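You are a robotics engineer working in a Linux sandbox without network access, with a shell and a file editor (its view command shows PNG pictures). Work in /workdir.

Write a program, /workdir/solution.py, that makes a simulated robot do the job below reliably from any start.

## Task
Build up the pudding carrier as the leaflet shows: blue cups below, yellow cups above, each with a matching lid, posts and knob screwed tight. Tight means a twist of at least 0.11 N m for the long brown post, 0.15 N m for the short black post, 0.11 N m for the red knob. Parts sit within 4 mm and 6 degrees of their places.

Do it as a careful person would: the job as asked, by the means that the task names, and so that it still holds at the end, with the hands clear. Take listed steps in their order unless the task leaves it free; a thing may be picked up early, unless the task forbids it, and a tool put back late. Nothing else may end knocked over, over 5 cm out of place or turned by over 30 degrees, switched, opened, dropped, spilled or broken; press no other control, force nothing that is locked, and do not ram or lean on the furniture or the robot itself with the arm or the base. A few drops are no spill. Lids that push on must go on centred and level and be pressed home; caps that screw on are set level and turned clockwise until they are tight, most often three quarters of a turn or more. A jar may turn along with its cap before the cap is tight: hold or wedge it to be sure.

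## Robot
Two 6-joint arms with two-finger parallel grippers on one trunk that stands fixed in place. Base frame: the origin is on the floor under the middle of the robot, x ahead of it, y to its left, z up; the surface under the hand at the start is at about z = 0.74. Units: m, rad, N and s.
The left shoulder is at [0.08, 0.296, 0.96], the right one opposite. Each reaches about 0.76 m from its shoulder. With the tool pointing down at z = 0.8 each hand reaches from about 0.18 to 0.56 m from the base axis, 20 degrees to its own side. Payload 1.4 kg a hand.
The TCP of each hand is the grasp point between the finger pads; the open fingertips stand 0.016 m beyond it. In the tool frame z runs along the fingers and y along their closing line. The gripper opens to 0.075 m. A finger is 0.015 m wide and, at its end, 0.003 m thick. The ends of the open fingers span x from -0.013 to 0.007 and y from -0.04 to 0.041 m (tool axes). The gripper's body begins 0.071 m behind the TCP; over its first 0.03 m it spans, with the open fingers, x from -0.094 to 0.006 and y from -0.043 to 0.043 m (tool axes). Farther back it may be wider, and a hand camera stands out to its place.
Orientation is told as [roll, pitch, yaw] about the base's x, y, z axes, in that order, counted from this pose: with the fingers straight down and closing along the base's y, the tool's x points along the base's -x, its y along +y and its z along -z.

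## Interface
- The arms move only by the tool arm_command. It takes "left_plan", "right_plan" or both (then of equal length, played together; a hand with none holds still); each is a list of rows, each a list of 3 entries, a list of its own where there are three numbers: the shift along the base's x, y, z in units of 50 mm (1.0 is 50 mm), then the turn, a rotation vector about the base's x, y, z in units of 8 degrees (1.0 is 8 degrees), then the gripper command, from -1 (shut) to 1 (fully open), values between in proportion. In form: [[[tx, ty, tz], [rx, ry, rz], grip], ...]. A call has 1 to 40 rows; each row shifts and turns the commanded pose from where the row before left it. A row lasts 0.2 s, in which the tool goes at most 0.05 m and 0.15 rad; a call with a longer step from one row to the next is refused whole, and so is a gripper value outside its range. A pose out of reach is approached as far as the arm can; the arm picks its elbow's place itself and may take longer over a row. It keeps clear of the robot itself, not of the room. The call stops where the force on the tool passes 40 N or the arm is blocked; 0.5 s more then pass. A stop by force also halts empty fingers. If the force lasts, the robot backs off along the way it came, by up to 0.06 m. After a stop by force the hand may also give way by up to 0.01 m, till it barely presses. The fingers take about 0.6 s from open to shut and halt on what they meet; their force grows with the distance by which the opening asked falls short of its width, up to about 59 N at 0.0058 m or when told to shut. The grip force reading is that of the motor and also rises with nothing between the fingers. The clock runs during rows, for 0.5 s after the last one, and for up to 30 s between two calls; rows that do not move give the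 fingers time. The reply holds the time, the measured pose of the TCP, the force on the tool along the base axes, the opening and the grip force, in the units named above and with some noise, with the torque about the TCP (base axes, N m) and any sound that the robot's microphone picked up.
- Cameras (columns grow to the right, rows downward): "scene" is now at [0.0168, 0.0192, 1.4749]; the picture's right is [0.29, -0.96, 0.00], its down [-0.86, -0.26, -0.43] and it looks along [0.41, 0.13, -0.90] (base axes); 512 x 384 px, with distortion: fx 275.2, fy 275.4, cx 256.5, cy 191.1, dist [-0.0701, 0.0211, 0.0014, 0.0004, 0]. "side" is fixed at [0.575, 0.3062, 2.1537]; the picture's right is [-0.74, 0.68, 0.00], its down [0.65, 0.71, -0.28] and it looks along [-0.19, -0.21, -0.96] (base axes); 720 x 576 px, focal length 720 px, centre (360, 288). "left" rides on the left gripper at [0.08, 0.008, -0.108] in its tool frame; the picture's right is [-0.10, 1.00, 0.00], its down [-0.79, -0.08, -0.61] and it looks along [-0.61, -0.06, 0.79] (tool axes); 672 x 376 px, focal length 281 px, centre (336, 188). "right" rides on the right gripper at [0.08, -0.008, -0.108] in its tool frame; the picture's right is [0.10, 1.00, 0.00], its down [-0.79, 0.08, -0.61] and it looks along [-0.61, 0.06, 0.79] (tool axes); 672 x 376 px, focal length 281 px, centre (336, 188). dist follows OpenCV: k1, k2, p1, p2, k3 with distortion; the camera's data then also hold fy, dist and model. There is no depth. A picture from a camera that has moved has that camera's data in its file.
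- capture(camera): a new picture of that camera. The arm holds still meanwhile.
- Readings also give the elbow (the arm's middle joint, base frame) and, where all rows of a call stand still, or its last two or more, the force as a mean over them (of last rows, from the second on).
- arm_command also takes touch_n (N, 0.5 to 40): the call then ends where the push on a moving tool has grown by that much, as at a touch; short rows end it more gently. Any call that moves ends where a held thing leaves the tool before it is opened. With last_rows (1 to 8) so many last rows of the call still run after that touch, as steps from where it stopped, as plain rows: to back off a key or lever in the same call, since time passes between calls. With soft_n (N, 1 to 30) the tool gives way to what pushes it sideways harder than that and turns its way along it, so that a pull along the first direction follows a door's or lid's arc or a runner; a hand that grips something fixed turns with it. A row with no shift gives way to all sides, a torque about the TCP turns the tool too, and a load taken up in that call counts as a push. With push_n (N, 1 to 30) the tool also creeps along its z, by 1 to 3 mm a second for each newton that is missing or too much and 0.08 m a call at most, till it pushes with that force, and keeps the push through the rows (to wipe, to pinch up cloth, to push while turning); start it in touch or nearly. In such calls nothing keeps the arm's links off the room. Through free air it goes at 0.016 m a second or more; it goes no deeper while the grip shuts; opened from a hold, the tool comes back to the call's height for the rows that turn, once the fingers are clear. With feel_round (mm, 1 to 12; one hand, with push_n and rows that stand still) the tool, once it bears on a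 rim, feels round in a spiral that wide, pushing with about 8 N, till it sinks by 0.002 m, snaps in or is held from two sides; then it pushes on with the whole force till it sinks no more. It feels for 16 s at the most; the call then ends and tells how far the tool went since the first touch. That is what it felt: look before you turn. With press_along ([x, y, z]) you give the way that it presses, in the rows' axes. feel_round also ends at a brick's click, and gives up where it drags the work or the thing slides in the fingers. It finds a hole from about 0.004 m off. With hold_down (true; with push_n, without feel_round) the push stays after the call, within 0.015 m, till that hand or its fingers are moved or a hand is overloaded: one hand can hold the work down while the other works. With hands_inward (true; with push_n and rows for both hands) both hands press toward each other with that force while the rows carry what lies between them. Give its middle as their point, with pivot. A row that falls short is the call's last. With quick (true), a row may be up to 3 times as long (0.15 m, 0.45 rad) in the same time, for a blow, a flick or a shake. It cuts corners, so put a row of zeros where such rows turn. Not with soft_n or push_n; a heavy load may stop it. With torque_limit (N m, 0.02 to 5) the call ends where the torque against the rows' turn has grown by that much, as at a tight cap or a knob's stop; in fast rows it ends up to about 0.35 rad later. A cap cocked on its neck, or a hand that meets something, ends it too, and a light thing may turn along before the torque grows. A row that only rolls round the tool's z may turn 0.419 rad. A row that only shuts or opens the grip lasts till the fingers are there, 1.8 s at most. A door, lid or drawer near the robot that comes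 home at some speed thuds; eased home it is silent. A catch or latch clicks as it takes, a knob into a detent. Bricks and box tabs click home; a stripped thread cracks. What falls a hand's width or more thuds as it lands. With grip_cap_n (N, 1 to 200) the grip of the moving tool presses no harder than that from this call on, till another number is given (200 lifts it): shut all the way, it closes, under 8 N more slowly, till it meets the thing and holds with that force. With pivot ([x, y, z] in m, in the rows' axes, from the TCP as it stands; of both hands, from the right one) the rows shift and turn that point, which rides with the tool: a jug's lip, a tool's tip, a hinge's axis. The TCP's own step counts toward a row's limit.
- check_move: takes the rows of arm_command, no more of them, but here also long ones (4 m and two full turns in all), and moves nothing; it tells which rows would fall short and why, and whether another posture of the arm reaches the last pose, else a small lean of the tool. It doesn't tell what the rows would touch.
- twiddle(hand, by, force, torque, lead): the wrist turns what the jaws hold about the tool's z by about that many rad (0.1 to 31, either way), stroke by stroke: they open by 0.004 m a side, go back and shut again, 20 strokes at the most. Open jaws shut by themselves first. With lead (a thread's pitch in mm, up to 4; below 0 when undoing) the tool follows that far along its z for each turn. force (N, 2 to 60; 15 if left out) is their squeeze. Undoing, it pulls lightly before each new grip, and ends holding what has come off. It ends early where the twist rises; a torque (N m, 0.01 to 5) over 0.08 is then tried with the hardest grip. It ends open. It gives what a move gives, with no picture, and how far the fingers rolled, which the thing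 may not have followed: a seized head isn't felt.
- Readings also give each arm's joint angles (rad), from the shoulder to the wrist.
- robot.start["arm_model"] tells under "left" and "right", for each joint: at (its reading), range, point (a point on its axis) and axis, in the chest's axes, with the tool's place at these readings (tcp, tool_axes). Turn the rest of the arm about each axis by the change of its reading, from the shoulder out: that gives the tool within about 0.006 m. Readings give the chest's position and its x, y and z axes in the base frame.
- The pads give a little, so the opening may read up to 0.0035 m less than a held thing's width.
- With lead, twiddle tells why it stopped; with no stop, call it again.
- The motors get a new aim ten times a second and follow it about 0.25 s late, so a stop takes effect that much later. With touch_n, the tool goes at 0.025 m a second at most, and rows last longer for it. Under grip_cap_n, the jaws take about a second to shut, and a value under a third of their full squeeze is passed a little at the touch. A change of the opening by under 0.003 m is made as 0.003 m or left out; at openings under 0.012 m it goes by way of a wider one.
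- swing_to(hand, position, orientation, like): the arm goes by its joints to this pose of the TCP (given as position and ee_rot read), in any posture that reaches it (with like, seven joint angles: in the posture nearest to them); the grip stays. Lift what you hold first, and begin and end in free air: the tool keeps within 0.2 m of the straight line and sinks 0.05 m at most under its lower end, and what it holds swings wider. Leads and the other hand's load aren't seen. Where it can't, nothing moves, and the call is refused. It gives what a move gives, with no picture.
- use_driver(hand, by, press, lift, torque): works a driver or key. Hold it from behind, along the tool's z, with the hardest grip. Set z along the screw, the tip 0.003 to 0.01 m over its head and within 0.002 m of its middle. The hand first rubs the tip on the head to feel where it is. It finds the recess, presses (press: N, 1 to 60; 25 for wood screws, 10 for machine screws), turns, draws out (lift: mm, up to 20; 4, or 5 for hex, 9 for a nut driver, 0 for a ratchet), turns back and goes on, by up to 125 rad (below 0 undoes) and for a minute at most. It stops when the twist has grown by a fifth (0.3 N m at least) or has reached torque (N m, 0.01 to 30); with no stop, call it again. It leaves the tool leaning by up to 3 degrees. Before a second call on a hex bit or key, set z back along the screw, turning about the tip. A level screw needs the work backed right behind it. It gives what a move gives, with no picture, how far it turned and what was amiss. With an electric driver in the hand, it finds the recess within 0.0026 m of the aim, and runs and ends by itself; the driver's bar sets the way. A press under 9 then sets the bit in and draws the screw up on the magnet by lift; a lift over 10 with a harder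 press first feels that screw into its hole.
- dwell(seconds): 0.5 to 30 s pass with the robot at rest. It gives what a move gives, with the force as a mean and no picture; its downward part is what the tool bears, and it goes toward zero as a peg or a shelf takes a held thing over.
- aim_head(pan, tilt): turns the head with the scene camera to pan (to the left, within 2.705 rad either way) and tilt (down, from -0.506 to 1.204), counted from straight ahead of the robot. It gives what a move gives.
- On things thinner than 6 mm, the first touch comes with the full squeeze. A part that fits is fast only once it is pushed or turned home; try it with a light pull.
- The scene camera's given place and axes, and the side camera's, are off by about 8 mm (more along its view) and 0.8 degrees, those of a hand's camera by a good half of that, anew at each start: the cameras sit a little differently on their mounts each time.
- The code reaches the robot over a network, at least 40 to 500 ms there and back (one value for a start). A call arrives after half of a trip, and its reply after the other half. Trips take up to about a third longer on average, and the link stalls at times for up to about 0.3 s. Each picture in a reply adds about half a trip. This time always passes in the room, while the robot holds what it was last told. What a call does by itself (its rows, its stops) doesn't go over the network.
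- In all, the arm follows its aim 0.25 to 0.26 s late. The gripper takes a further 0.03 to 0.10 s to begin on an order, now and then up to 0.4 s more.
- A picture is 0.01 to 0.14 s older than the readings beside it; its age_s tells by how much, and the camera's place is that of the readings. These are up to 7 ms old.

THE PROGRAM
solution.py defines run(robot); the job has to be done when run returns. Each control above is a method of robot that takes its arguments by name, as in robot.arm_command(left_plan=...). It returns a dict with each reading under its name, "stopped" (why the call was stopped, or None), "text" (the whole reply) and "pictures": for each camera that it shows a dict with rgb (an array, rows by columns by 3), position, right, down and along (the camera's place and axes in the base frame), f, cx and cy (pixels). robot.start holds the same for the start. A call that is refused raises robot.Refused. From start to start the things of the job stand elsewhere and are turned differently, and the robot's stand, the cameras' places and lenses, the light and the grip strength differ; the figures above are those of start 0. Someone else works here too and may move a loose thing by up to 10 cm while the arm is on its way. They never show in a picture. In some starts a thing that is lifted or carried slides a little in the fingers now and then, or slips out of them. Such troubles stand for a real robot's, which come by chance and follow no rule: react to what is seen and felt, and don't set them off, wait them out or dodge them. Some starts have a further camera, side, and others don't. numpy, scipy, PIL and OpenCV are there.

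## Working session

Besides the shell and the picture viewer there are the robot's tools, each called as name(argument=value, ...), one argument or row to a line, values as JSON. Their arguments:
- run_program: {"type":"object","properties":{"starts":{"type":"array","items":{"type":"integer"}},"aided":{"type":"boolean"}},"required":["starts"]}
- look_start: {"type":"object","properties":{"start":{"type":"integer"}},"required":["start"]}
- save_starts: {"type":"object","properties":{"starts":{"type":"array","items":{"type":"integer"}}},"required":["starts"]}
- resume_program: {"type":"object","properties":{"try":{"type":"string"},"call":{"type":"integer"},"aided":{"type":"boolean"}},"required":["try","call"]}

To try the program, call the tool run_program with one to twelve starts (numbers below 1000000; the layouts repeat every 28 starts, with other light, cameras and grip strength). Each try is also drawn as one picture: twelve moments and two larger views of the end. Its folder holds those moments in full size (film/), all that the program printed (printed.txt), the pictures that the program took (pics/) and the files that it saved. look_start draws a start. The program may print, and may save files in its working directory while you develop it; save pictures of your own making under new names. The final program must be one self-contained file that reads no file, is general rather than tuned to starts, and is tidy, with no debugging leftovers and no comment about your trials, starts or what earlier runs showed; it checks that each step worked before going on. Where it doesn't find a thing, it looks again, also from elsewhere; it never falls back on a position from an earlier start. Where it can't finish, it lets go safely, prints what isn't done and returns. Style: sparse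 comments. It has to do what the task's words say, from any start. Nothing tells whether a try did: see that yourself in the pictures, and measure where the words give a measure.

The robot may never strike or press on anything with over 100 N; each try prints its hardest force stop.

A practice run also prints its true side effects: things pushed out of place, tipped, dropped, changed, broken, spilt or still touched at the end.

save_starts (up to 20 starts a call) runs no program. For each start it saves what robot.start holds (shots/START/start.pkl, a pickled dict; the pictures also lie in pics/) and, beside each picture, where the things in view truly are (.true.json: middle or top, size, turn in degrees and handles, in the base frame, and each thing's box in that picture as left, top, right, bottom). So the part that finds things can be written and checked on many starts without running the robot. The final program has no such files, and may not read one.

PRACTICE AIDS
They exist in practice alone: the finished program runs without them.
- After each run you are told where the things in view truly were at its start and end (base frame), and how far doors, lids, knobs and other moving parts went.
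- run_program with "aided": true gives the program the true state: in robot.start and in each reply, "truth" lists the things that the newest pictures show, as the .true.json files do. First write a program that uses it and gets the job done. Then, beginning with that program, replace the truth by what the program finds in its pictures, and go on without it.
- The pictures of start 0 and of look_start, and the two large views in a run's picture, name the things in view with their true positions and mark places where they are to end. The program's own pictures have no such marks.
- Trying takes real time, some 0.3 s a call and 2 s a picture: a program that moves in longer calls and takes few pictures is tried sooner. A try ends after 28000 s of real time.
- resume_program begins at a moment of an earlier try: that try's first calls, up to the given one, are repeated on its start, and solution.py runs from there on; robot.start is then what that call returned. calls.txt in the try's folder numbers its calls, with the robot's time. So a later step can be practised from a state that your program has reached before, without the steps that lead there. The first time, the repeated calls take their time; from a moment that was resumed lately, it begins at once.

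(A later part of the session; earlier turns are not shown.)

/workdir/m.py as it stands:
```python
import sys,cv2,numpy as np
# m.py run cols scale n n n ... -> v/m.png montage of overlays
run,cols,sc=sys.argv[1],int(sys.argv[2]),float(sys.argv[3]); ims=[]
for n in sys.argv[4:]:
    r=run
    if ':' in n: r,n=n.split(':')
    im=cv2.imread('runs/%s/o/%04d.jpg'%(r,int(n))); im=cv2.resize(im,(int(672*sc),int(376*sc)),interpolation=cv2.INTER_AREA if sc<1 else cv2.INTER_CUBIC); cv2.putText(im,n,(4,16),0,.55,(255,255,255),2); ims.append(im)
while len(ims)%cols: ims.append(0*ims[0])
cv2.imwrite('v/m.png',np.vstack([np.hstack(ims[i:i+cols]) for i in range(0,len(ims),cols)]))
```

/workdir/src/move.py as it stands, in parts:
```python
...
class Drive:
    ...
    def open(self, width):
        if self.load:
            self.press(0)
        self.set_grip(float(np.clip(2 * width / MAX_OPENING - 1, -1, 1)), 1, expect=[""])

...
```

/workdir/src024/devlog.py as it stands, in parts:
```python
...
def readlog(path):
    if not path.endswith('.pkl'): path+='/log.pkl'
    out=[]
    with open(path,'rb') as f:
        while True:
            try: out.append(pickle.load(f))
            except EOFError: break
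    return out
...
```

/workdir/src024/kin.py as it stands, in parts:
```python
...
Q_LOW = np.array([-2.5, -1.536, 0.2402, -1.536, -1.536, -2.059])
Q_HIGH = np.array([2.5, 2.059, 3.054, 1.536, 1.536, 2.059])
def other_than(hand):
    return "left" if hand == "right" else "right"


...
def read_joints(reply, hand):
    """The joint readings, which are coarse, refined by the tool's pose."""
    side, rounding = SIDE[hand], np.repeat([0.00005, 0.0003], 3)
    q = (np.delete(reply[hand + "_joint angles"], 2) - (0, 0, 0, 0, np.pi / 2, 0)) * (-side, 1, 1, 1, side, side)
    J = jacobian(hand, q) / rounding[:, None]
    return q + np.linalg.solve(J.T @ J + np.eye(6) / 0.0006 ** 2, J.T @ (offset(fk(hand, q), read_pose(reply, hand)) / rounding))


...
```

```bash
cd /workdir; for s in 14 42; do echo == $s; awk '/take knob/{p=1} p' runs/030_start$s/dev.txt | grep -v "stroke\|checkpoint" | cut -c1-190 | head -52; done
```

```text
== 14
692|1153 take knob right [ 0.349 -0.396  0.753] cost 9.02 tilt 179.97 tool 20.03 [ 0.332 -0.232  0.777]
702|1177   closed 34.80 left [1.051 0.837 0.375]
704|1178   in hand True 0.76 [   6.6    0.6   -3.2   65.  -355.  -248. ] [ 0.6  0.5  1.3 20.7 22.7  8.3]
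706|1184   in hand True 0.74 [   6.5    0.6   -3.    71.3 -356.1 -246.7] [ 0.6  0.4  1.2 16.9 19.3  8.3]
708|1185   in hand True 0.82 [   6.5    0.7   -2.8   74.3 -355.6 -246.1] [ 0.5  0.4  1.1 14.5 17.3  8.3]
709|1187   down [0.123 0.565 0.295]
713|1191 take knob right [ 0.335 -0.22   0.771] cost 1.06 tilt 106.40 tool 26.78 [0.475 0.051 0.923]
715|1195 take knob right [ 0.336 -0.235  0.77 ] cost 1.27 tilt 114.51 tool 25.21 [0.475 0.051 0.923]
722|1202   closed 35.70 left [0.201 0.681 1.029]
724|1204   in hand False 0.55 [   17.7     0.      9.     -1.9 -1567.9     1.9] [  2.    1.5   1.5  44.5  51.3 139.8]
727|1212   own True [   16.7     1.9    14.5    62.6 -1911.9    64. ] [  3.    0.6   0.8  28.6  32.9 197.5]
728|1212   in hand False 0.71 [   16.7     1.9    14.5    62.7 -1911.9    64. ] [  3.    0.6   0.8  28.6  32.9 197.5]
730|1214   own True [   16.4     2.     15.1    66.6 -1916.9    73.6] [  2.3   0.5   0.6  20.4  22.2 197.4]
731|1214   in hand False 0.69 [   16.4     2.     15.1    66.7 -1916.9    73.6] [  2.3   0.5   0.6  20.4  22.2 197.4]
733|1217   over [ 0.019 -0.424  1.109] [  2.3   0.6   0.7  20.   22.3 198.7] turn [ 0.   0.2 40.5]
734|1218   slid [ 0.9  1.8 13.1] turn [ 0.4 -1.3 40.2]
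735|1218   own True [   16.1     2.2    15.7    69.6 -1924.2    77.5] [  2.1   0.6   0.6  20.7  21.6 197.4]
736|1218   in hand False 0.69 [   16.1     2.2    15.7    69.5 -1924.2    77.6] [  2.1   0.6   0.6  20.7  21.6 197.4]
736|1218   on stud 12.74 [ 1.5  1.3 13.3] -0.00 [  2.1   0.6   0.6  20.3  21.7 198.6]
738|1220   own True [   16.1     2.2    16.     68.7 -1930.8    76.4] [  1.8   0.5   0.5  17.2  17.7 197.3]
739|1220   in hand False 0.68 [   16.1     2.2    16.     68.7 -1930.8    76.4] [  1.8   0.5   0.5  17.2  17.7 197.3]
739|1220   over [-0.036 -0.362  0.37 ] [  1.8   0.5   0.6  16.7  17.8 198.5] turn [-0.   0.1 40.2]
740|1222   slid [ 1.4  1.6 12.6] turn [ 0.4 -1.5 39.8]
741|1222   own True [   16.      2.2    16.1    69.9 -1944.4    76.7] [  1.8   0.6   0.5  19.2  20.  197.3]
742|1222   in hand False 0.67 [   16.      2.2    16.1    69.9 -1944.4    76.7] [  1.8   0.6   0.5  19.2  20.  197.3]
742|1222   on stud 12.16 [ 1.2  1.6 12.6] 0.00 [  1.8   0.6   0.6  18.8  20.  198.6]
744|1224   own True [   16.      2.2    16.2    70.1 -1950.3    76.1] [  1.6   0.5   0.5  16.3  16.8 197.1]
745|1224   in hand False 0.65 [   16.      2.2    16.2    70.  -1950.3    76.1] [  1.6   0.5   0.5  16.3  16.8 197.1]
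746|1226   over [ 0.598 -0.129  0.973] [  1.7   0.6   0.6  15.8  16.9 198.4] turn [-0.1 -0.3 39.7]
747|1228   slid [ 1.   0.7 12.1] turn [ 0.5 -1.1 39.7]
748|1228   own True [   16.      1.8    16.3    69.3 -1958.1    76.2] [  1.7   0.6   0.5  18.5  20.2 196.9]
749|1228   in hand False 0.68 [   16.      1.8    16.3    69.2 -1958.1    76.3] [  1.7   0.6   0.5  18.5  20.2 196.9]
749|1228   on stud 11.84 [ 1.5 -0.  12.1] 0.00 [  1.8   0.6   0.5  18.   20.2 198.3]
751|1229   own True [   16.1     1.8    16.1    68.9 -1964.1    77.3] [  1.6   0.5   0.5  15.6  17.5 196.9]
752|1229   in hand False 0.67 [   16.1     1.8    16.1    68.9 -1964.1    77.3] [  1.6   0.5   0.5  15.6  17.5 196.9]
753|1231   over [ 0.15   0.099 -0.305] [  1.6   0.5   0.5  15.1  17.6 198.2] turn [ 0.2 -0.5 40.3]
754|1232   slid [ 3.   1.3 12.8] turn [ 0.5 -1.3 39.7]
755|1232   own True [   16.3     1.9    16.     71.2 -1970.6    81. ] [  1.7   0.6   0.5  17.7  21.6 196.9]
756|1232   in hand False 0.70 [   16.3     1.9    16.     71.2 -1970.6    81. ] [  1.7   0.6   0.5  17.7  21.6 196.9]
756|1232   on stud 12.35 [ 2.8  1.1 12.8] 0.00 [  1.7   0.6   0.6  17.3  21.6 198.3]
758|1234   own True [   16.4     1.8    15.9    69.8 -1971.9    77.9] [  1.5   0.5   0.5  15.   18.9 196.9]
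759|1234   in hand False 0.67 [   16.4     1.8    15.9    69.8 -1971.9    77.9] [  1.5   0.5   0.5  15.   18.9 196.9]
760|1236   over [-0.527 -0.354 -0.22 ] [  1.6   0.5   0.5  14.5  18.9 198.2] turn [ 0.3  0.3 39.7]
761|1238   slid [ 0.3  1.4 11.3] turn [ 0.4 -1.  40.1]
762|1238   own True [   16.6     1.8    15.7    71.2 -1971.4    80.9] [  1.6   0.6   0.5  17.7  21.8 196.9]
763|1238   in hand False 0.68 [   16.6     1.8    15.7    71.2 -1971.4    80.9] [  1.6   0.6   0.5  17.7  21.8 196.9]
763|1238   on stud 11.50 [ 0.7  0.5 11.7] -0.00 [  1.7   0.6   0.6  17.3  21.8 198.3]
765|1239   own True [   16.6     1.8    15.6    71.5 -1974.7    82. ] [  1.5   0.5   0.5  15.1  18.9 196.9]
766|1239   in hand False 0.67 [   16.6     1.8    15.6    71.5 -1974.7    82. ] [  1.5   0.5   0.5  15.1  18.9 196.9]
767|1241   over [ 0.055 -0.343 -1.021] [  1.5   0.5   0.6  14.6  18.9 198.3] turn [-0.  -0.3 40.2]
768|1243   slid [ 1.1  1.9 12.4] turn [ 0.5 -1.3 39.9]
769|1243   own True [   16.5     1.8    15.6    70.1 -1978.2    80.1] [  1.6   0.6   0.5  18.1  22.3 196.9]
== 42
674|1091 take knob right [ 0.35  -0.394  0.753] cost 9.10 tilt 179.98 tool 20.02 [ 0.332 -0.231  0.777]
682|1111   closed 35.00 left [ 1.267 -0.656  0.388]
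684|1112   in hand True 0.77 [   5.9    0.3   -5.4  -51.  -362.7  256.2] [ 0.6  0.5  1.3 22.9 23.2  8.1]
686|1117   in hand True 0.74 [   5.7    0.3   -5.2  -50.2 -363.5  256.4] [ 0.5  0.5  1.2 19.6 20.4  8.1]
688|1118   in hand True 0.81 [   5.7    0.3   -5.1  -49.6 -365.   256.5] [ 0.5  0.5  1.2 17.6 18.4  8.1]
689|1120   down [-0.935  0.147 -0.223]
693|1123 take knob right [ 0.336 -0.219  0.771] cost 1.06 tilt 105.94 tool 26.44 [0.478 0.052 0.923]
695|1127 take knob right [ 0.337 -0.235  0.767] cost 6.97 tilt 117.34 tool 23.24 [0.332 0.209 0.772]
697|1140 take knob right [ 0.337 -0.23   0.766] cost 0.71 tilt 61.23 tool 21.38 [0.478 0.052 0.923]
705|1149   closed 35.30 left [-0.489 -0.547 -1.024]
707|1151   in hand True 0.56 [   11.8     0.4    24.3    -4.  -2410.4    -0.6] [ 1.5  0.6  0.6 26.1 30.7  5.4]
710|1159   own True [   11.7     0.5    24.7    -2.8 -2410.9     2.2] [ 1.4  0.5  0.6 19.8 23.6  5.4]
711|1159   in hand False 0.60 [   12.1     0.4    24.1    -3.1 -2409.4     0.9] [ 1.   0.5  0.5 19.7 23.5  5.4]
713|1161   own True [   12.      0.4    24.4    -3.  -2410.6     1.7] [ 1.   0.4  0.5 16.9 20.2  5.3]
714|1161   in hand False 0.61 [   12.1     0.3    24.2    -3.2 -2410.2     1. ] [ 0.9  0.4  0.5 16.8 20.2  5.3]
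715|1162   over [-0.248  0.016  1.405] [ 0.9  0.5  0.5 16.6 20.2  9.2] turn [-0.  -0.  39.8]
716|1164   slid [0.5 1.  5.2] turn [ 0.  -0.4 40. ]
717|1164   own True [   12.2     0.2    24.6    -3.6 -2412.6     0.1] [ 1.2  0.5  0.6 19.5 23.2  5.3]
718|1164   in hand False 0.63 [   12.5     0.2    24.2    -3.9 -2413.1    -0.8] [ 1.   0.5  0.6 19.3 23.1  5.3]
718|1164   on stud 5.18 [0.4 0.4 5.1] 0.00 [ 1.   0.5  0.5 19.1 23.1 10.1]
722|1168   set knob True 0.77 [1.  4.4 0.8 0. ] [0.8 0.5 4.4]
722|1168 screw knob left 130.00 25.00
724|1175 SETBACK the left arm has run into something
729|1184 inspect [('long post', 0, 84, [0.2, -0.7, 0.1, 0.0]), ('blue cup', 1, 117, [1.1, -0.3, 0.1, 0.0]), ('blue cup', 0, 122, [1.0, -0.2, 0.0, 0.0]), ('blue cup', 0, 128, [0.0, -0.3, 0.1,
729|1184 screw knob left 135.00 30.00
869|1511 inspect [('long post', 0, 127, [0.2, -0.7, 0.1, 0.0]), ('blue cup', 1, 160, [1.1, -0.3, 0.1, 0.0]), ('blue cup', 0, 165, [1.0, -0.2, 0.0, 0.0]), ('blue cup', 0, 171, [0.0, -0.3, 0.1
```

```bash
cd /workdir && python m.py 030_start14 4 0.6 708 712 714 716 724 728 736 727 2>&1 | tail -2; ls runs/030_start14/o | awk '$1>"0700" && $1<"0740"' | tr '\n' ' '; awk '/take knob/{p=1} p' runs/030_start14/dev.txt | grep  "take\|SETB\|set \|screw\|closed" | cut -c1-190 | tail -12; for s in 70 126; do echo == $s; awk '/take knob/{p=1} p' runs/030_start$s/dev.txt | grep  "take\|SETB\|set \|screw\|closed" | cut -c1-190; done
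```

```text
cv2.error: OpenCV(4.12.0) /io/opencv/modules/imgproc/src/resize.cpp:4208: error: (-215:Assertion failed) !ssize.empty() in function 'resize'

0704.jpg 0706.jpg 0708.jpg 0713.jpg 0715.jpg 0717.jpg 0719.jpg 0724.jpg 0727.jpg 0728.jpg 0730.jpg 0731.jpg 0735.jpg 0736.jpg 0738.jpg 0739.jpg 692|1153 take knob right [ 0.349 -0.396  0.753] cost 9.02 tilt 179.97 tool 20.03 [ 0.332 -0.232  0.777]
702|1177   closed 34.80 left [1.051 0.837 0.375]
713|1191 take knob right [ 0.335 -0.22   0.771] cost 1.06 tilt 106.40 tool 26.78 [0.475 0.051 0.923]
715|1195 take knob right [ 0.336 -0.235  0.77 ] cost 1.27 tilt 114.51 tool 25.21 [0.475 0.051 0.923]
722|1202   closed 35.70 left [0.201 0.681 1.029]
770|1243 SETBACK the knob doesn't go over its stud
790|1276 take knob left [0.327 0.221 0.77 ] cost 1.25 tilt 71.78 tool 12.46 [0.475 0.053 0.923]
798|1289   closed 35.70 left [ 0.15  -0.491  1.067]
835|1326   set knob True 0.85 [0.6 4.2 2.5 0. ] [0.1 0.6 4.2]
835|1326 screw knob left 130.00 25.00
837|1337 SETBACK the left arm has run into something
842|1346 screw knob left 130.00 25.00
== 70
596|1091 take knob right [ 0.346 -0.401  0.753] cost 8.84 tilt 179.95 tool 29.95 [ 0.332 -0.23   0.772]
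604|1114   closed 35.00 left [0.392 0.623 0.671]
615|1131 take knob right [ 0.331 -0.217  0.773] cost 0.52 tilt 87.69 tool 28.06 [0.475 0.045 0.923]
621|1141   closed 35.00 left [1.107 1.067 0.85 ]
637|1162   set knob True 0.75 [1.2 5.5 0.2 0. ] [0.9 0.8 5.5]
637|1162 screw knob left 135.00 30.00
== 126
646|1104 take knob right [ 0.346 -0.39   0.753] cost 9.22 tilt 179.92 tool 19.92 [0.328 0.208 0.777]
654|1128   closed 35.10 left [ 1.097 -1.487  0.005]
666|1148 take knob left [0.328 0.219 0.771] cost 0.73 tilt 105.70 tool 25.70 [0.47  0.057 0.923]
670|1158 take knob left [0.329 0.205 0.764] cost 0.82 tilt 59.18 tool 9.55 [0.47  0.057 0.923]
677|1166   closed 35.10 left [-0.467 -0.244 -0.224]
695|1189   set knob True 0.77 [0.1 5.6 1.  0. ] [-0.1 -0.   5.6]
695|1189 screw knob left 130.00 25.00
```

View /workdir/v/m.png

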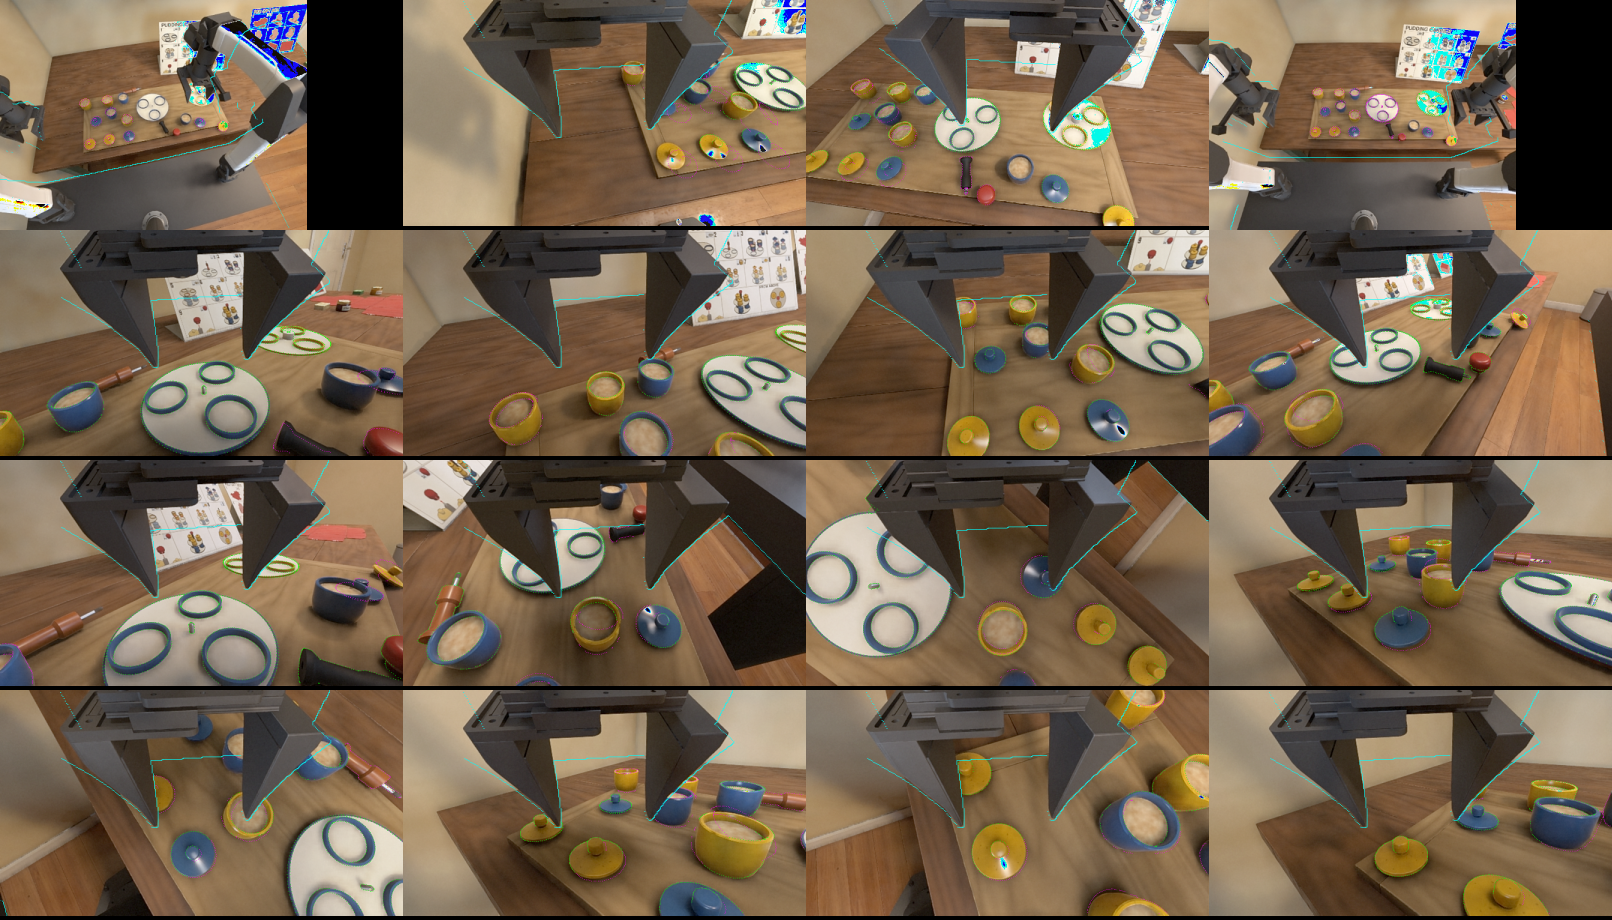

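```bash
cd /workdir && python m.py 030_start14 3 0.6 713 715 717 719 724 727 728 736 735 2>&1 | tail -2
```

```text
(no output)
```

View /workdir/v/m.png

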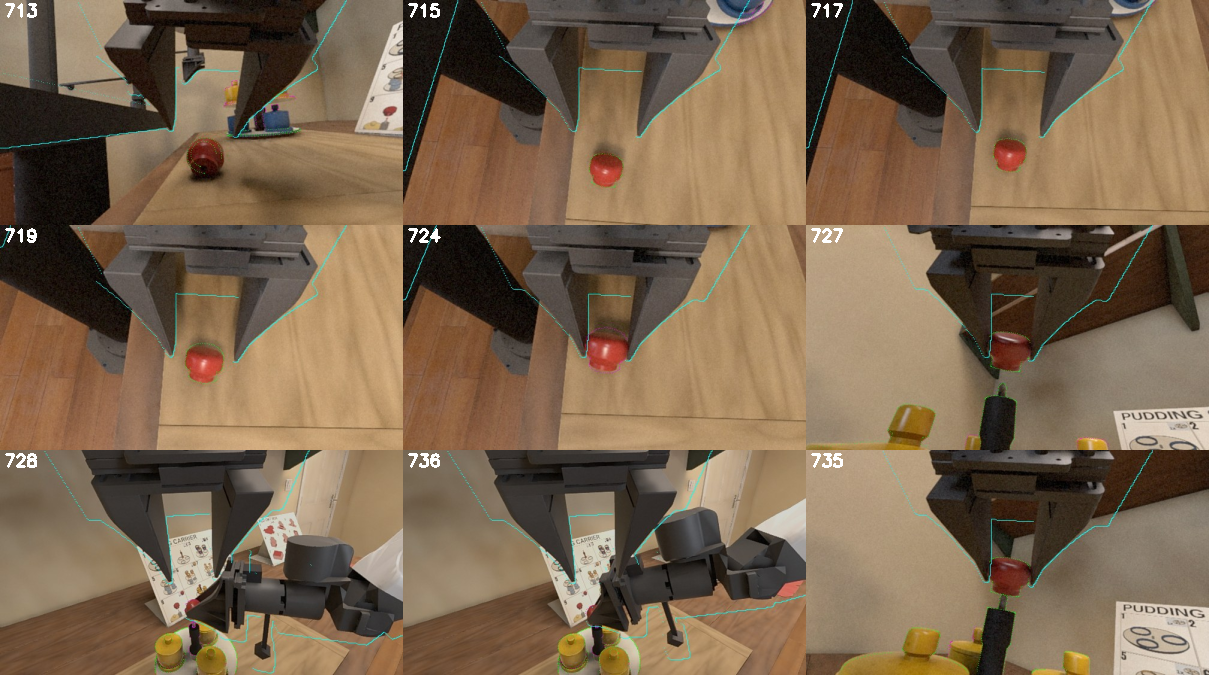

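```bash
cd /workdir && cat > t_ri.py <<'E'
import sys; sys.path.insert(0,'src')
from dev import *; from move import *
np.set_printoptions(precision=3,suppress=True,linewidth=200)
run,N=sys.argv[1],int(sys.argv[2]); n=-1
for name,kw,r in readlog('runs/'+run):
    if not name.startswith('note'): n+=1
    if N-int(sys.argv[3])<=n<=N:
        if name=='note:aim': print('   aim miss',(kw['miss']*1000).round(),kw['moved']*1,'nis %.0f'%kw['nis'])
        elif name=='arm_command':
            h='left' if 'left_plan' in kw else 'right'
            print(n,h,len(kw[h+'_plan']),'pos',np.array(r[h+'_position']),'q',read_joints(r,h),'F',r[h+'_force'],r['stopped'],r.get('sound',''),'other',r[other_than(h)+'_position'])
        elif not name.startswith('note'): print(n,name,kw)
E
python t_ri.py 030_start42 724 2; python t_ri.py 030_start14 837 2; python - <<'E'
import sys; sys.path.insert(0,'src')
from kin import *; print(Q_LOW,Q_HIGH)
E
grep -h "run into" runs/02[4-9]*/dev.txt runs/03*/dev.txt | wc -l;  grep -B1 "run into" runs/02[4-9]*/dev.txt | cut -c1-150
```

```text
722 capture {'camera': 'right'}
723 right 13 pos [ 0.26  -0.36   1.008] q [-0.238 -0.068  1.781  1.437 -0.002  0.242] F [-3.6, 3.2, -3.5] None  other [0.4413, 0.1782, 1.1341]
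   aim miss [ 3. -7. 10. -1. -2.  1.] [1 0 0 1 1 1] nis 1
724 left 14 pos [0.47  0.022 0.992] q [-0.636  0.824  0.609  1.454  0.36   1.217] F [-3.9, 4.7, -3.3] None  other [0.2601, -0.3601, 1.0082]
   aim miss [  2.  12. -24. -42. -12.   2.] [1 1 1 1 1 1] nis 91
835 capture {'camera': 'left'}
836 right 16 pos [ 0.263 -0.359  1.012] q [-0.239 -0.062  1.759  1.448  0.006  0.241] F [-0.8, 2.1, 0.3] None  other [0.4433, 0.0234, 0.9692]
   aim miss [  2.  -0. -10.  10.   6.  -0.] [1 0 1 1 1 1] nis 4
837 left 29 pos [0.467 0.025 0.993] q [-0.641  0.81   0.632  1.457  0.379  1.221] F [-8.3, 6.0, -5.2] None  other [0.2622, -0.3589, 1.0118]
   aim miss [ -1.   2. -30. -26.   1.   8.] [1 0 1 1 1 1] nis 66
[-2.5    -1.536   0.2402 -1.536  -1.536  -2.059 ] [2.5   2.059 3.054 1.536 1.536 2.059]
2
```

```bash
cd /workdir && head -24 runs/030_start125/dev.txt | grep -v checkpoint | cut -c1-170; echo; grep -n -B12 -A12 "doesn't sit" runs/030_start130/dev.txt | grep -v "checkpoint\| own " | cut -c1-170; echo; grep -B16 -A6 "doesn't sit" runs/030_start292/dev.txt | grep -v "checkpoint\| own " | cut -c1-170
```

```text
38|74 stage short post [ 0.615 -0.21   0.765]
38|74 take short post right [ 0.615 -0.21   0.765] cost 9.47 tilt 91.66 tool 33.75 [0.36  0.086 0.768]
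46|118   closed 16.50 left [-0.401  1.051 -1.178]
48|119   in hand True 0.83 [  22.4   -0.2   -4.9   36.7 -942.9  -61.7] [ 0.8  0.6  1.2 12.3  9.6 95.3]
50|125   in hand True 0.81 [  22.3   -0.2   -4.8   36.6 -943.9  -59.9] [ 0.7  0.5  1.1  9.8  7.2 95.3]
52|127   in hand True 0.77 [  22.3   -0.2   -4.8   36.2 -943.6  -61.1] [ 0.7  0.5  1.   8.7  6.2 95.3]
53|129   down [ 0.009  1.626 -0.641]
57|133 take long post right [0.667 0.07  0.767] cost 7.96 tilt 75.01 tool 52.55 [0.407 0.033 0.754]
60|147 SETBACK the long post has gone from its place
66|156 stage short post [0.386 0.114 0.765]
66|156 take short post left [0.386 0.114 0.765] cost 7.55 tilt 92.35 tool 5.91 [0.414 0.14  0.768]
74|178   closed 21.00 left [1.669 0.03  0.529]
76|180   in hand True 0.87 [   52.     -0.3     9.4     0.  -1566.7    -6. ] [ 1.2  0.6  0.6  8.1 12.3 95.2]
78|188   in hand True 0.73 [   51.9    -0.4     9.4    -0.1 -1568.     -5.5] [ 1.   0.5  0.5  6.8  9.2 95.1]
80|189   in hand True 0.74 [   51.9    -0.4     9.4    -0.3 -1568.     -5.1] [ 0.9  0.5  0.5  6.2  7.7 95.1]
81|192   down [-0.573 -0.22  -1.867]
87|210 take blue cup left [0.608 0.104 0.775] cost 4.39 tilt 0.15 tool 30.15 [0.407 0.033 0.754]
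94|245   closed 53.70 left [ 0.213 -0.02  -0.351]
96|246   in hand True 0.69 [   14.8     0.4    25.6  -340.8 -2586.4    81.7] [1.  0.6 0.7 9.8 6.8 7.7]
98|252   in hand True 0.59 [   14.8     0.5    25.7  -338.2 -2587.2    90.2] [0.9 0.5 0.6 7.5 5.2 7.7]
100|254   in hand True 0.56 [   14.9     0.3    25.4  -337.2 -2585.6    92.2] [0.8 0.5 0.6 6.2 4.3 7.7]
101|256   down [-0.388  0.659 -0.124]
105|260 SETBACK the long post can't be gripped where it lies

175-580|970   in hand False 0.86 [   53.6    -0.3     8.6    -2.3 -1571.9     5.9] [ 1.5  1.1  1.1 21.3 22.6  1.8]
176-580|970   on stud 7.88 [3.2 1.6 8.4] -0.00 [ 1.5  1.1  1.2 20.9 22.6  7.7]
178-583|972   in hand False 0.86 [   53.6    -0.3     8.5    -2.2 -1571.8     5.9] [ 1.5  1.1  1.1 21.3 22.6  1.8]
179-585|975   over [-0.497  0.542 -1.368] [ 1.5  1.2  1.3 20.9 22.6  7.6] turn [-0.2  0.2 60.2]
180-586|977   slid [2.4 0.7 6.7] turn [-0.1 -0.9 60. ]
182-588|977   in hand False 0.86 [   53.6    -0.3     8.5    -2.3 -1571.8     5.9] [ 1.8  1.5  1.5 29.2 30.2  1.8]
183-588|977   on stud 6.06 [2.4 1.  6.3] -0.00 [ 1.8  1.5  1.6 28.9 30.2  8.6]
184-592|982   set short post False 0.86 [3.2 6.  0.8 0. ] [3.1 0.3 6. ]
185-595|988   again short post False 0.86 [3.1 6.  0.8 0. ]
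186-597|991   again short post False 0.86 [3.2 6.  0.8 0. ]
187:597|991 SETBACK the short post doesn't sit in its place
188-603|1006 inspect [('long post', 0, 55, [0.1, -0.5, 0.0, 0.0]), ('blue cup', 0, 75, [2.2, -0.3, 0.1, 0.0]), ('blue cup', 0, 82, [1.4, -0.4, 0.1, 0.0]), ('blue cup', 0,
189-605|1010   again yellow lid True 0.81 [2.6 0.  0.9 0. ]
191-611|1020 take short post left [0.454 0.079 0.856] cost 9.61 tilt 89.35 tool 45.34 [ 0.343 -0.085  0.768]
192-620|1046   closed 16.80 left [-1.177  0.544 -0.081]
193-622|1047   in hand True 0.84 [  21.2    0.4   -6.7  -24.1 -795.6   81.5] [  0.5   0.5   1.5  34.8  35.5 139.7]
194-624|1054   in hand True 0.85 [  21.1    0.4   -6.5  -25.7 -795.7   80.6] [  0.4   0.4   1.3  33.3  34.7 139.7]
195-626|1056   in hand True 0.85 [  21.1    0.4   -6.4  -26.1 -797.3   80.5] [  0.4   0.4   1.1  32.3  34.1 139.7]
196-627|1058   down [-0.803  0.616 -0.751]
197-631|1062 take short post right [ 0.37  -0.111  0.765] cost 1.89 tilt 91.71 tool 5.40 [0.481 0.048 0.859]
198-639|1076   closed 21.00 left [0.696 1.222 0.074]
199-641|1078   in hand True 0.86 [   53.8     0.7     8.1    13.2 -1568.2    17.9] [  1.1   0.5   0.6   7.3  10.5 138.7]

366|742 take tier right [ 0.442 -0.397  0.764] cost 0.52 tilt 0.20 tool 9.99 [ 0.422 -0.102  0.839]
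373|755   closed 25.00 left [-0.043 -0.992  0.196]
375|756   in hand True 0.75 [    4.4     0.2    23.     -6.2 -2966.1     6.1] [0.6 0.3 0.7 3.  3.2 5.2]
379|769   in hand True 0.84 [    4.3     0.2    23.1    -6.9 -2966.8     6. ] [0.4 0.3 0.5 2.1 2.1 4.9]
382|772   in hand True 0.82 [    4.3     0.3    23.1    -7.2 -2966.9     5.9] [0.3 0.3 0.4 1.8 1.7 4.8]
383|775   over [ 0.344  0.02  -0.109] [0.5 0.4 0.4 1.8 2.  3. ] turn [-0.465  0.203  0.224]
384|777   slid [ 0.   0.6 20. ] turn [-0.118  0.308  0.173]
385|780   slid [0.176 0.206 0.296] turn [ 0.088  0.165 -0.055]
387|780   in hand True 0.83 [    4.3     0.3    23.1   -15.9 -2964.8     2.8] [0.5 0.3 0.5 2.6 2.6 5.2]
387|780   on stud 0.32 [0.269 0.666 0.3  ] -0.32 [1.1 1.1 0.4 2.6 2.8 6.2]
391|786   set tier True 0.77 [1.1 1.2 0.3 4.7] [-0.31   1.054  1.151]
394|793   again tier True 0.73 [1.3 0.5 0.2 4.7]
396|797   again tier True 0.78 [1.  0.6 0.2 4.7]
396|797 SETBACK the tier doesn't sit in its place
402|812 inspect [('long post', 0, 14, [0.2, -0.7, 0.2, 0.0]), ('blue cup', 0, 17, [1.2, -0.3, 0.2, 0.0]), ('blue cup', 0, 30, [2.2, -0.1, 0.1, 0.0]), ('blue cup', 0, 23, 
402|812 take tier right [ 0.422 -0.101  0.849] cost 0.52 tilt 0.18 tool 9.84 [ 0.422 -0.102  0.839]
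409|824   closed 25.00 left [ 0.571 -0.781  0.366]
411|826   in hand True 0.74 [    3.6     0.2    23.9    -7.9 -2966.4    -4.8] [0.6 0.3 0.7 3.  3.1 5.2]
```

```bash
cd /workdir && sed -n 158,175p runs/030_start130/dev.txt | cut -c1-170; python m.py 030_start130 3 0.62 $(ls runs/030_start130/o | sed 's/.jpg//; s/^0*//' | awk '$1>=560 && $1<=597' | tr '\n' ' ' | cut -d' ' -f1-18) 2>&1 | tail -2
```

```text
546|921   in hand True 0.87 [   10.7     0.6    30.5  2035.8 -2032.2  -336.6] [0.3 0.8 0.7 8.8 7.4 7.6]
546|921   over [ 0.2  0.4 -2.1]
547|923   down [ 0.346 -0.288  0.774]
551|927   set yellow lid True 0.82 [1.1 0.8 0.5 0. ] [-0.052 -1.11   0.826]
551|927 checkpoint 
556|936 inspect [('long post', 0, 37, [0.1, -0.5, 0.0, 0.0]), ('blue cup', 0, 57, [2.2, -0.3, 0.1, 0.0]), ('blue cup', 0, 64, [1.4, -0.4, 0.1, 0.0]), ('blue cup', 0, 70, 
556|936 checkpoint 
556|936 take short post right [ 0.354 -0.191  0.766] cost 1.23 tilt 92.72 tool 2.76 [0.481 0.047 0.859]
563|948   closed 20.70 left [-0.118  1.181 -0.766]
565|950   in hand True 0.86 [   53.6    -0.3     8.6    -2.4 -1571.8     6. ] [ 1.1  0.5  0.6  7.3 10.5  1.9]
568|960   own False [   53.6    -0.3     8.7    -2.2 -1572.      5.9] [ 1.1  0.5  0.6  7.3 10.5  1.8]
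569|960   in hand False 0.86 [   53.6    -0.3     8.7    -2.2 -1572.      5.9] [ 1.1  0.5  0.6  7.3 10.5  1.8]
571|962   own False [   53.6    -0.3     8.7    -2.2 -1572.      5.9] [ 1.1  0.5  0.6  7.3 10.5  1.8]
572|962   in hand False 0.86 [   53.6    -0.3     8.7    -2.2 -1572.      5.9] [ 1.1  0.5  0.6  7.3 10.5  1.8]
577|968   over [-0.1 -0.1  2. ] [ 1.1  0.7  0.9  6.2 10.7  6.7] turn [-0.3  0.8 60.7]
578|970   slid [2.2 2.6 7.9] turn [ 0.2 -0.7 60.2]
579|970   own False [   53.6    -0.3     8.6    -2.3 -1572.      5.9] [ 1.5  1.1  1.1 21.3 22.6  1.8]
580|970   in hand False 0.86 [   53.6    -0.3     8.6    -2.3 -1571.9     5.9] [ 1.5  1.1  1.1 21.3 22.6  1.8]
```

View /workdir/v/m.png

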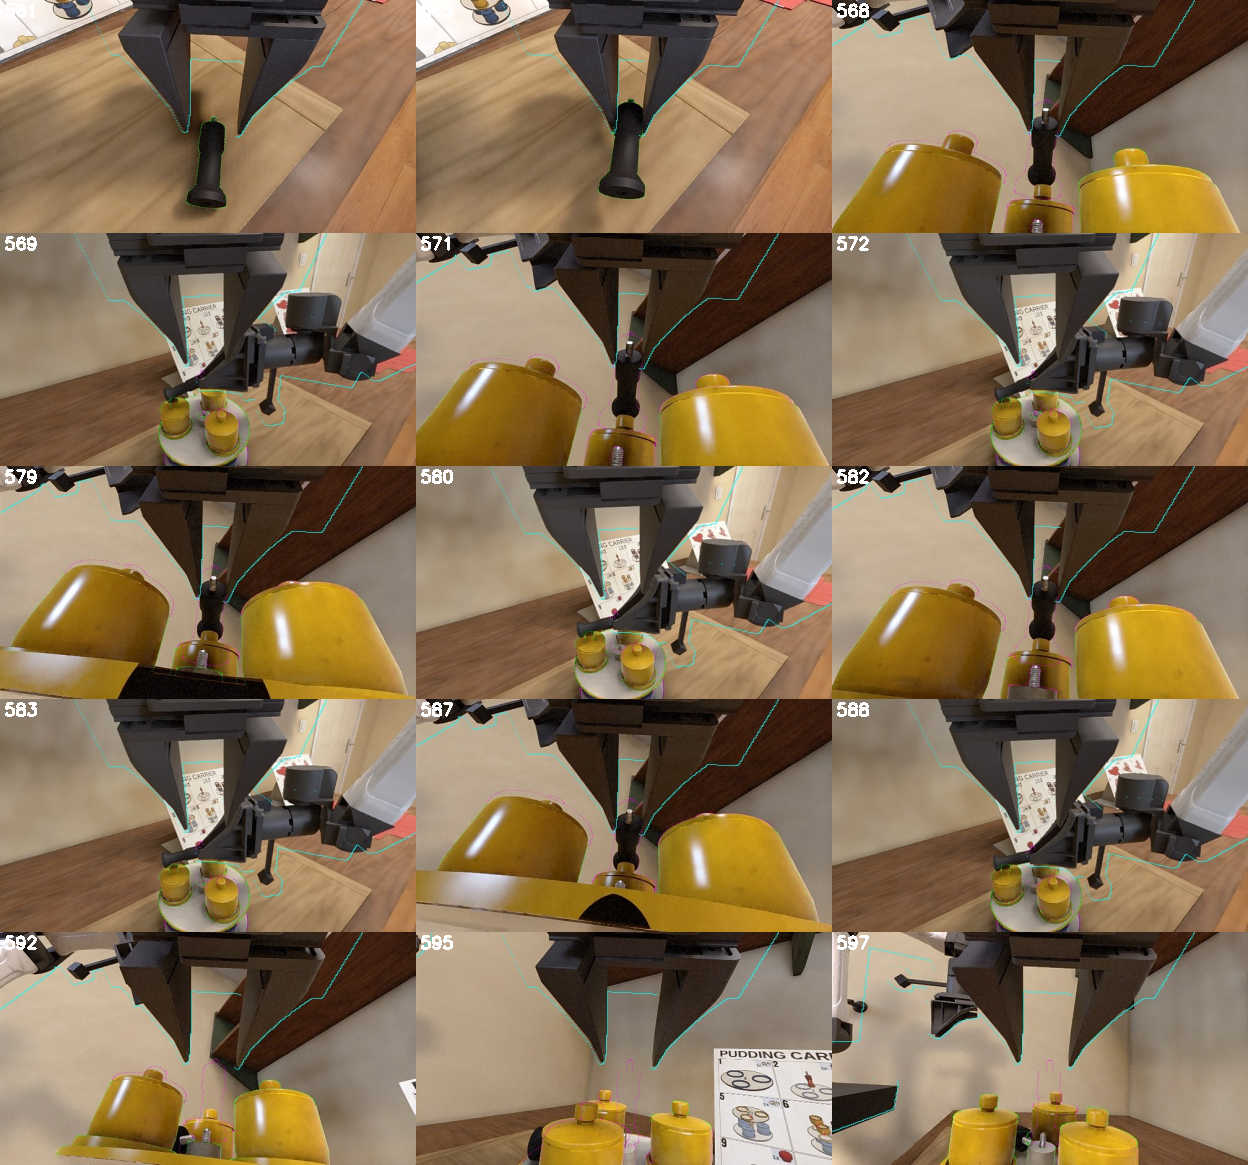

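```bash
cd /workdir && cat > t.py <<'E'
import glob,re,collections
tot=collections.Counter()
for f in sorted(glob.glob('runs/02[47]_*/dev.txt')+glob.glob('runs/03*/dev.txt')):
    name=None; prev=''; cur=[]
    def flush():
        if cur:
            tot[name]+=1
            if any(not c[1] for c in cur): print(f.split('/')[1],name,' '.join('%s%s'%(c[0],'+' if c[1] else '-') for c in cur))
    for l in open(f):
        m=re.match(r'(\d+)\|\d+ take (.*?) (left|right)',l)
        if m: flush(); cur=[]; name=m.group(2)
        m=re.match(r'(\d+)\|\d+\s+(own|in hand) (True|False)',l)
        if m and (m.group(2)=='own' or ' own ' not in prev): cur.append((m.group(1),m.group(3)=='True'))
        prev=l
    flush()
print(tot)
E
python t.py | cut -c1-200
```

```text
024_start11 short post 490+ 493- 496- 500-
024_start15 blue cup 212- 217+ 219-
024_start17 yellow cup 399+ 401- 403+
024_start3 knob 175+ 177- 179+
024_start4 short post 518+ 520+ 522-
024_start6 knob 723+ 726- 729- 734-
024_start8 short post 610+ 613- 616+ 621+
027_start104 blue cup 257- 259+ 261+
027_start104 yellow cup 451+ 453- 455+
027_start104 short post 539+ 541+ 543-
027_start104 short post 558+ 561+ 564+ 573-
027_start104 knob 720+ 723- 726- 731+
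027_start106 short post 63- 65+ 67+
027_start106 short post 545+ 548- 551+ 555+
027_start107 knob 764- 767+ 770+ 779+
027_start112 blue lid 44- 46- 48-
027_start112 blue cup 317+ 319+ 321-
027_start112 short post 578+ 582+ 584+ 589-
027_start113 blue lid 350+ 352- 354- 361- 366-
027_start113 yellow cup 499+ 501- 503-
027_start113 knob 791- 794+ 797+ 804+
027_start114 short post 543+ 546+ 549+ 555-
027_start114 knob 683- 686- 689- 693+
027_start115 knob 63+ 65- 67+
027_start115 yellow cup 506- 508- 510-
027_start117 knob 758+ 761- 764- 772-
027_start118 long post 78+ 80+ 82-
027_start118 yellow cup 269+ 271+ 273-
027_start118 knob 707+ 710+ 713- 720+
027_start119 knob 47- 49+ 51+
027_start119 blue cup 256+ 258+ 260-
027_start119 blue cup 301+ 304- 306-
027_start119 knob 694- 697+ 700+ 703+
030_start125 long post 117+ 119- 121-
030_start125 yellow cup 528- 530- 532-
030_start125 yellow lid 588+ 590+ 592-
030_start125 knob 782- 785+ 788+ 792+
030_start130 short post 565+ 568- 571- 579- 582- 587-
030_start130 knob 821+ 824- 827- 832-
030_start14 long post 75+ 78+ 81- 89+
030_start14 knob 724- 727+ 730+ 735+ 738+ 741+ 744+ 748+ 751+ 755+ 758+ 762+ 765+ 769+ 775- 778-
030_start283 knob 57+ 59- 61+
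030_start292 blue lid 291-
030_start295 knob 614+ 617+ 620- 623+
030_start38 blue cup 337- 339+ 341+
030_start41 long post 57- 59- 61-
030_start42 blue cup 289+ 292- 294-
030_start70 long post 43+ 46- 49+ 53+
Counter({'blue cup': 119, 'yellow cup': 116, 'blue lid': 112, 'yellow lid': 111, 'short post': 69, 'long post': 58, 'knob': 50, 'tier': 37})
```

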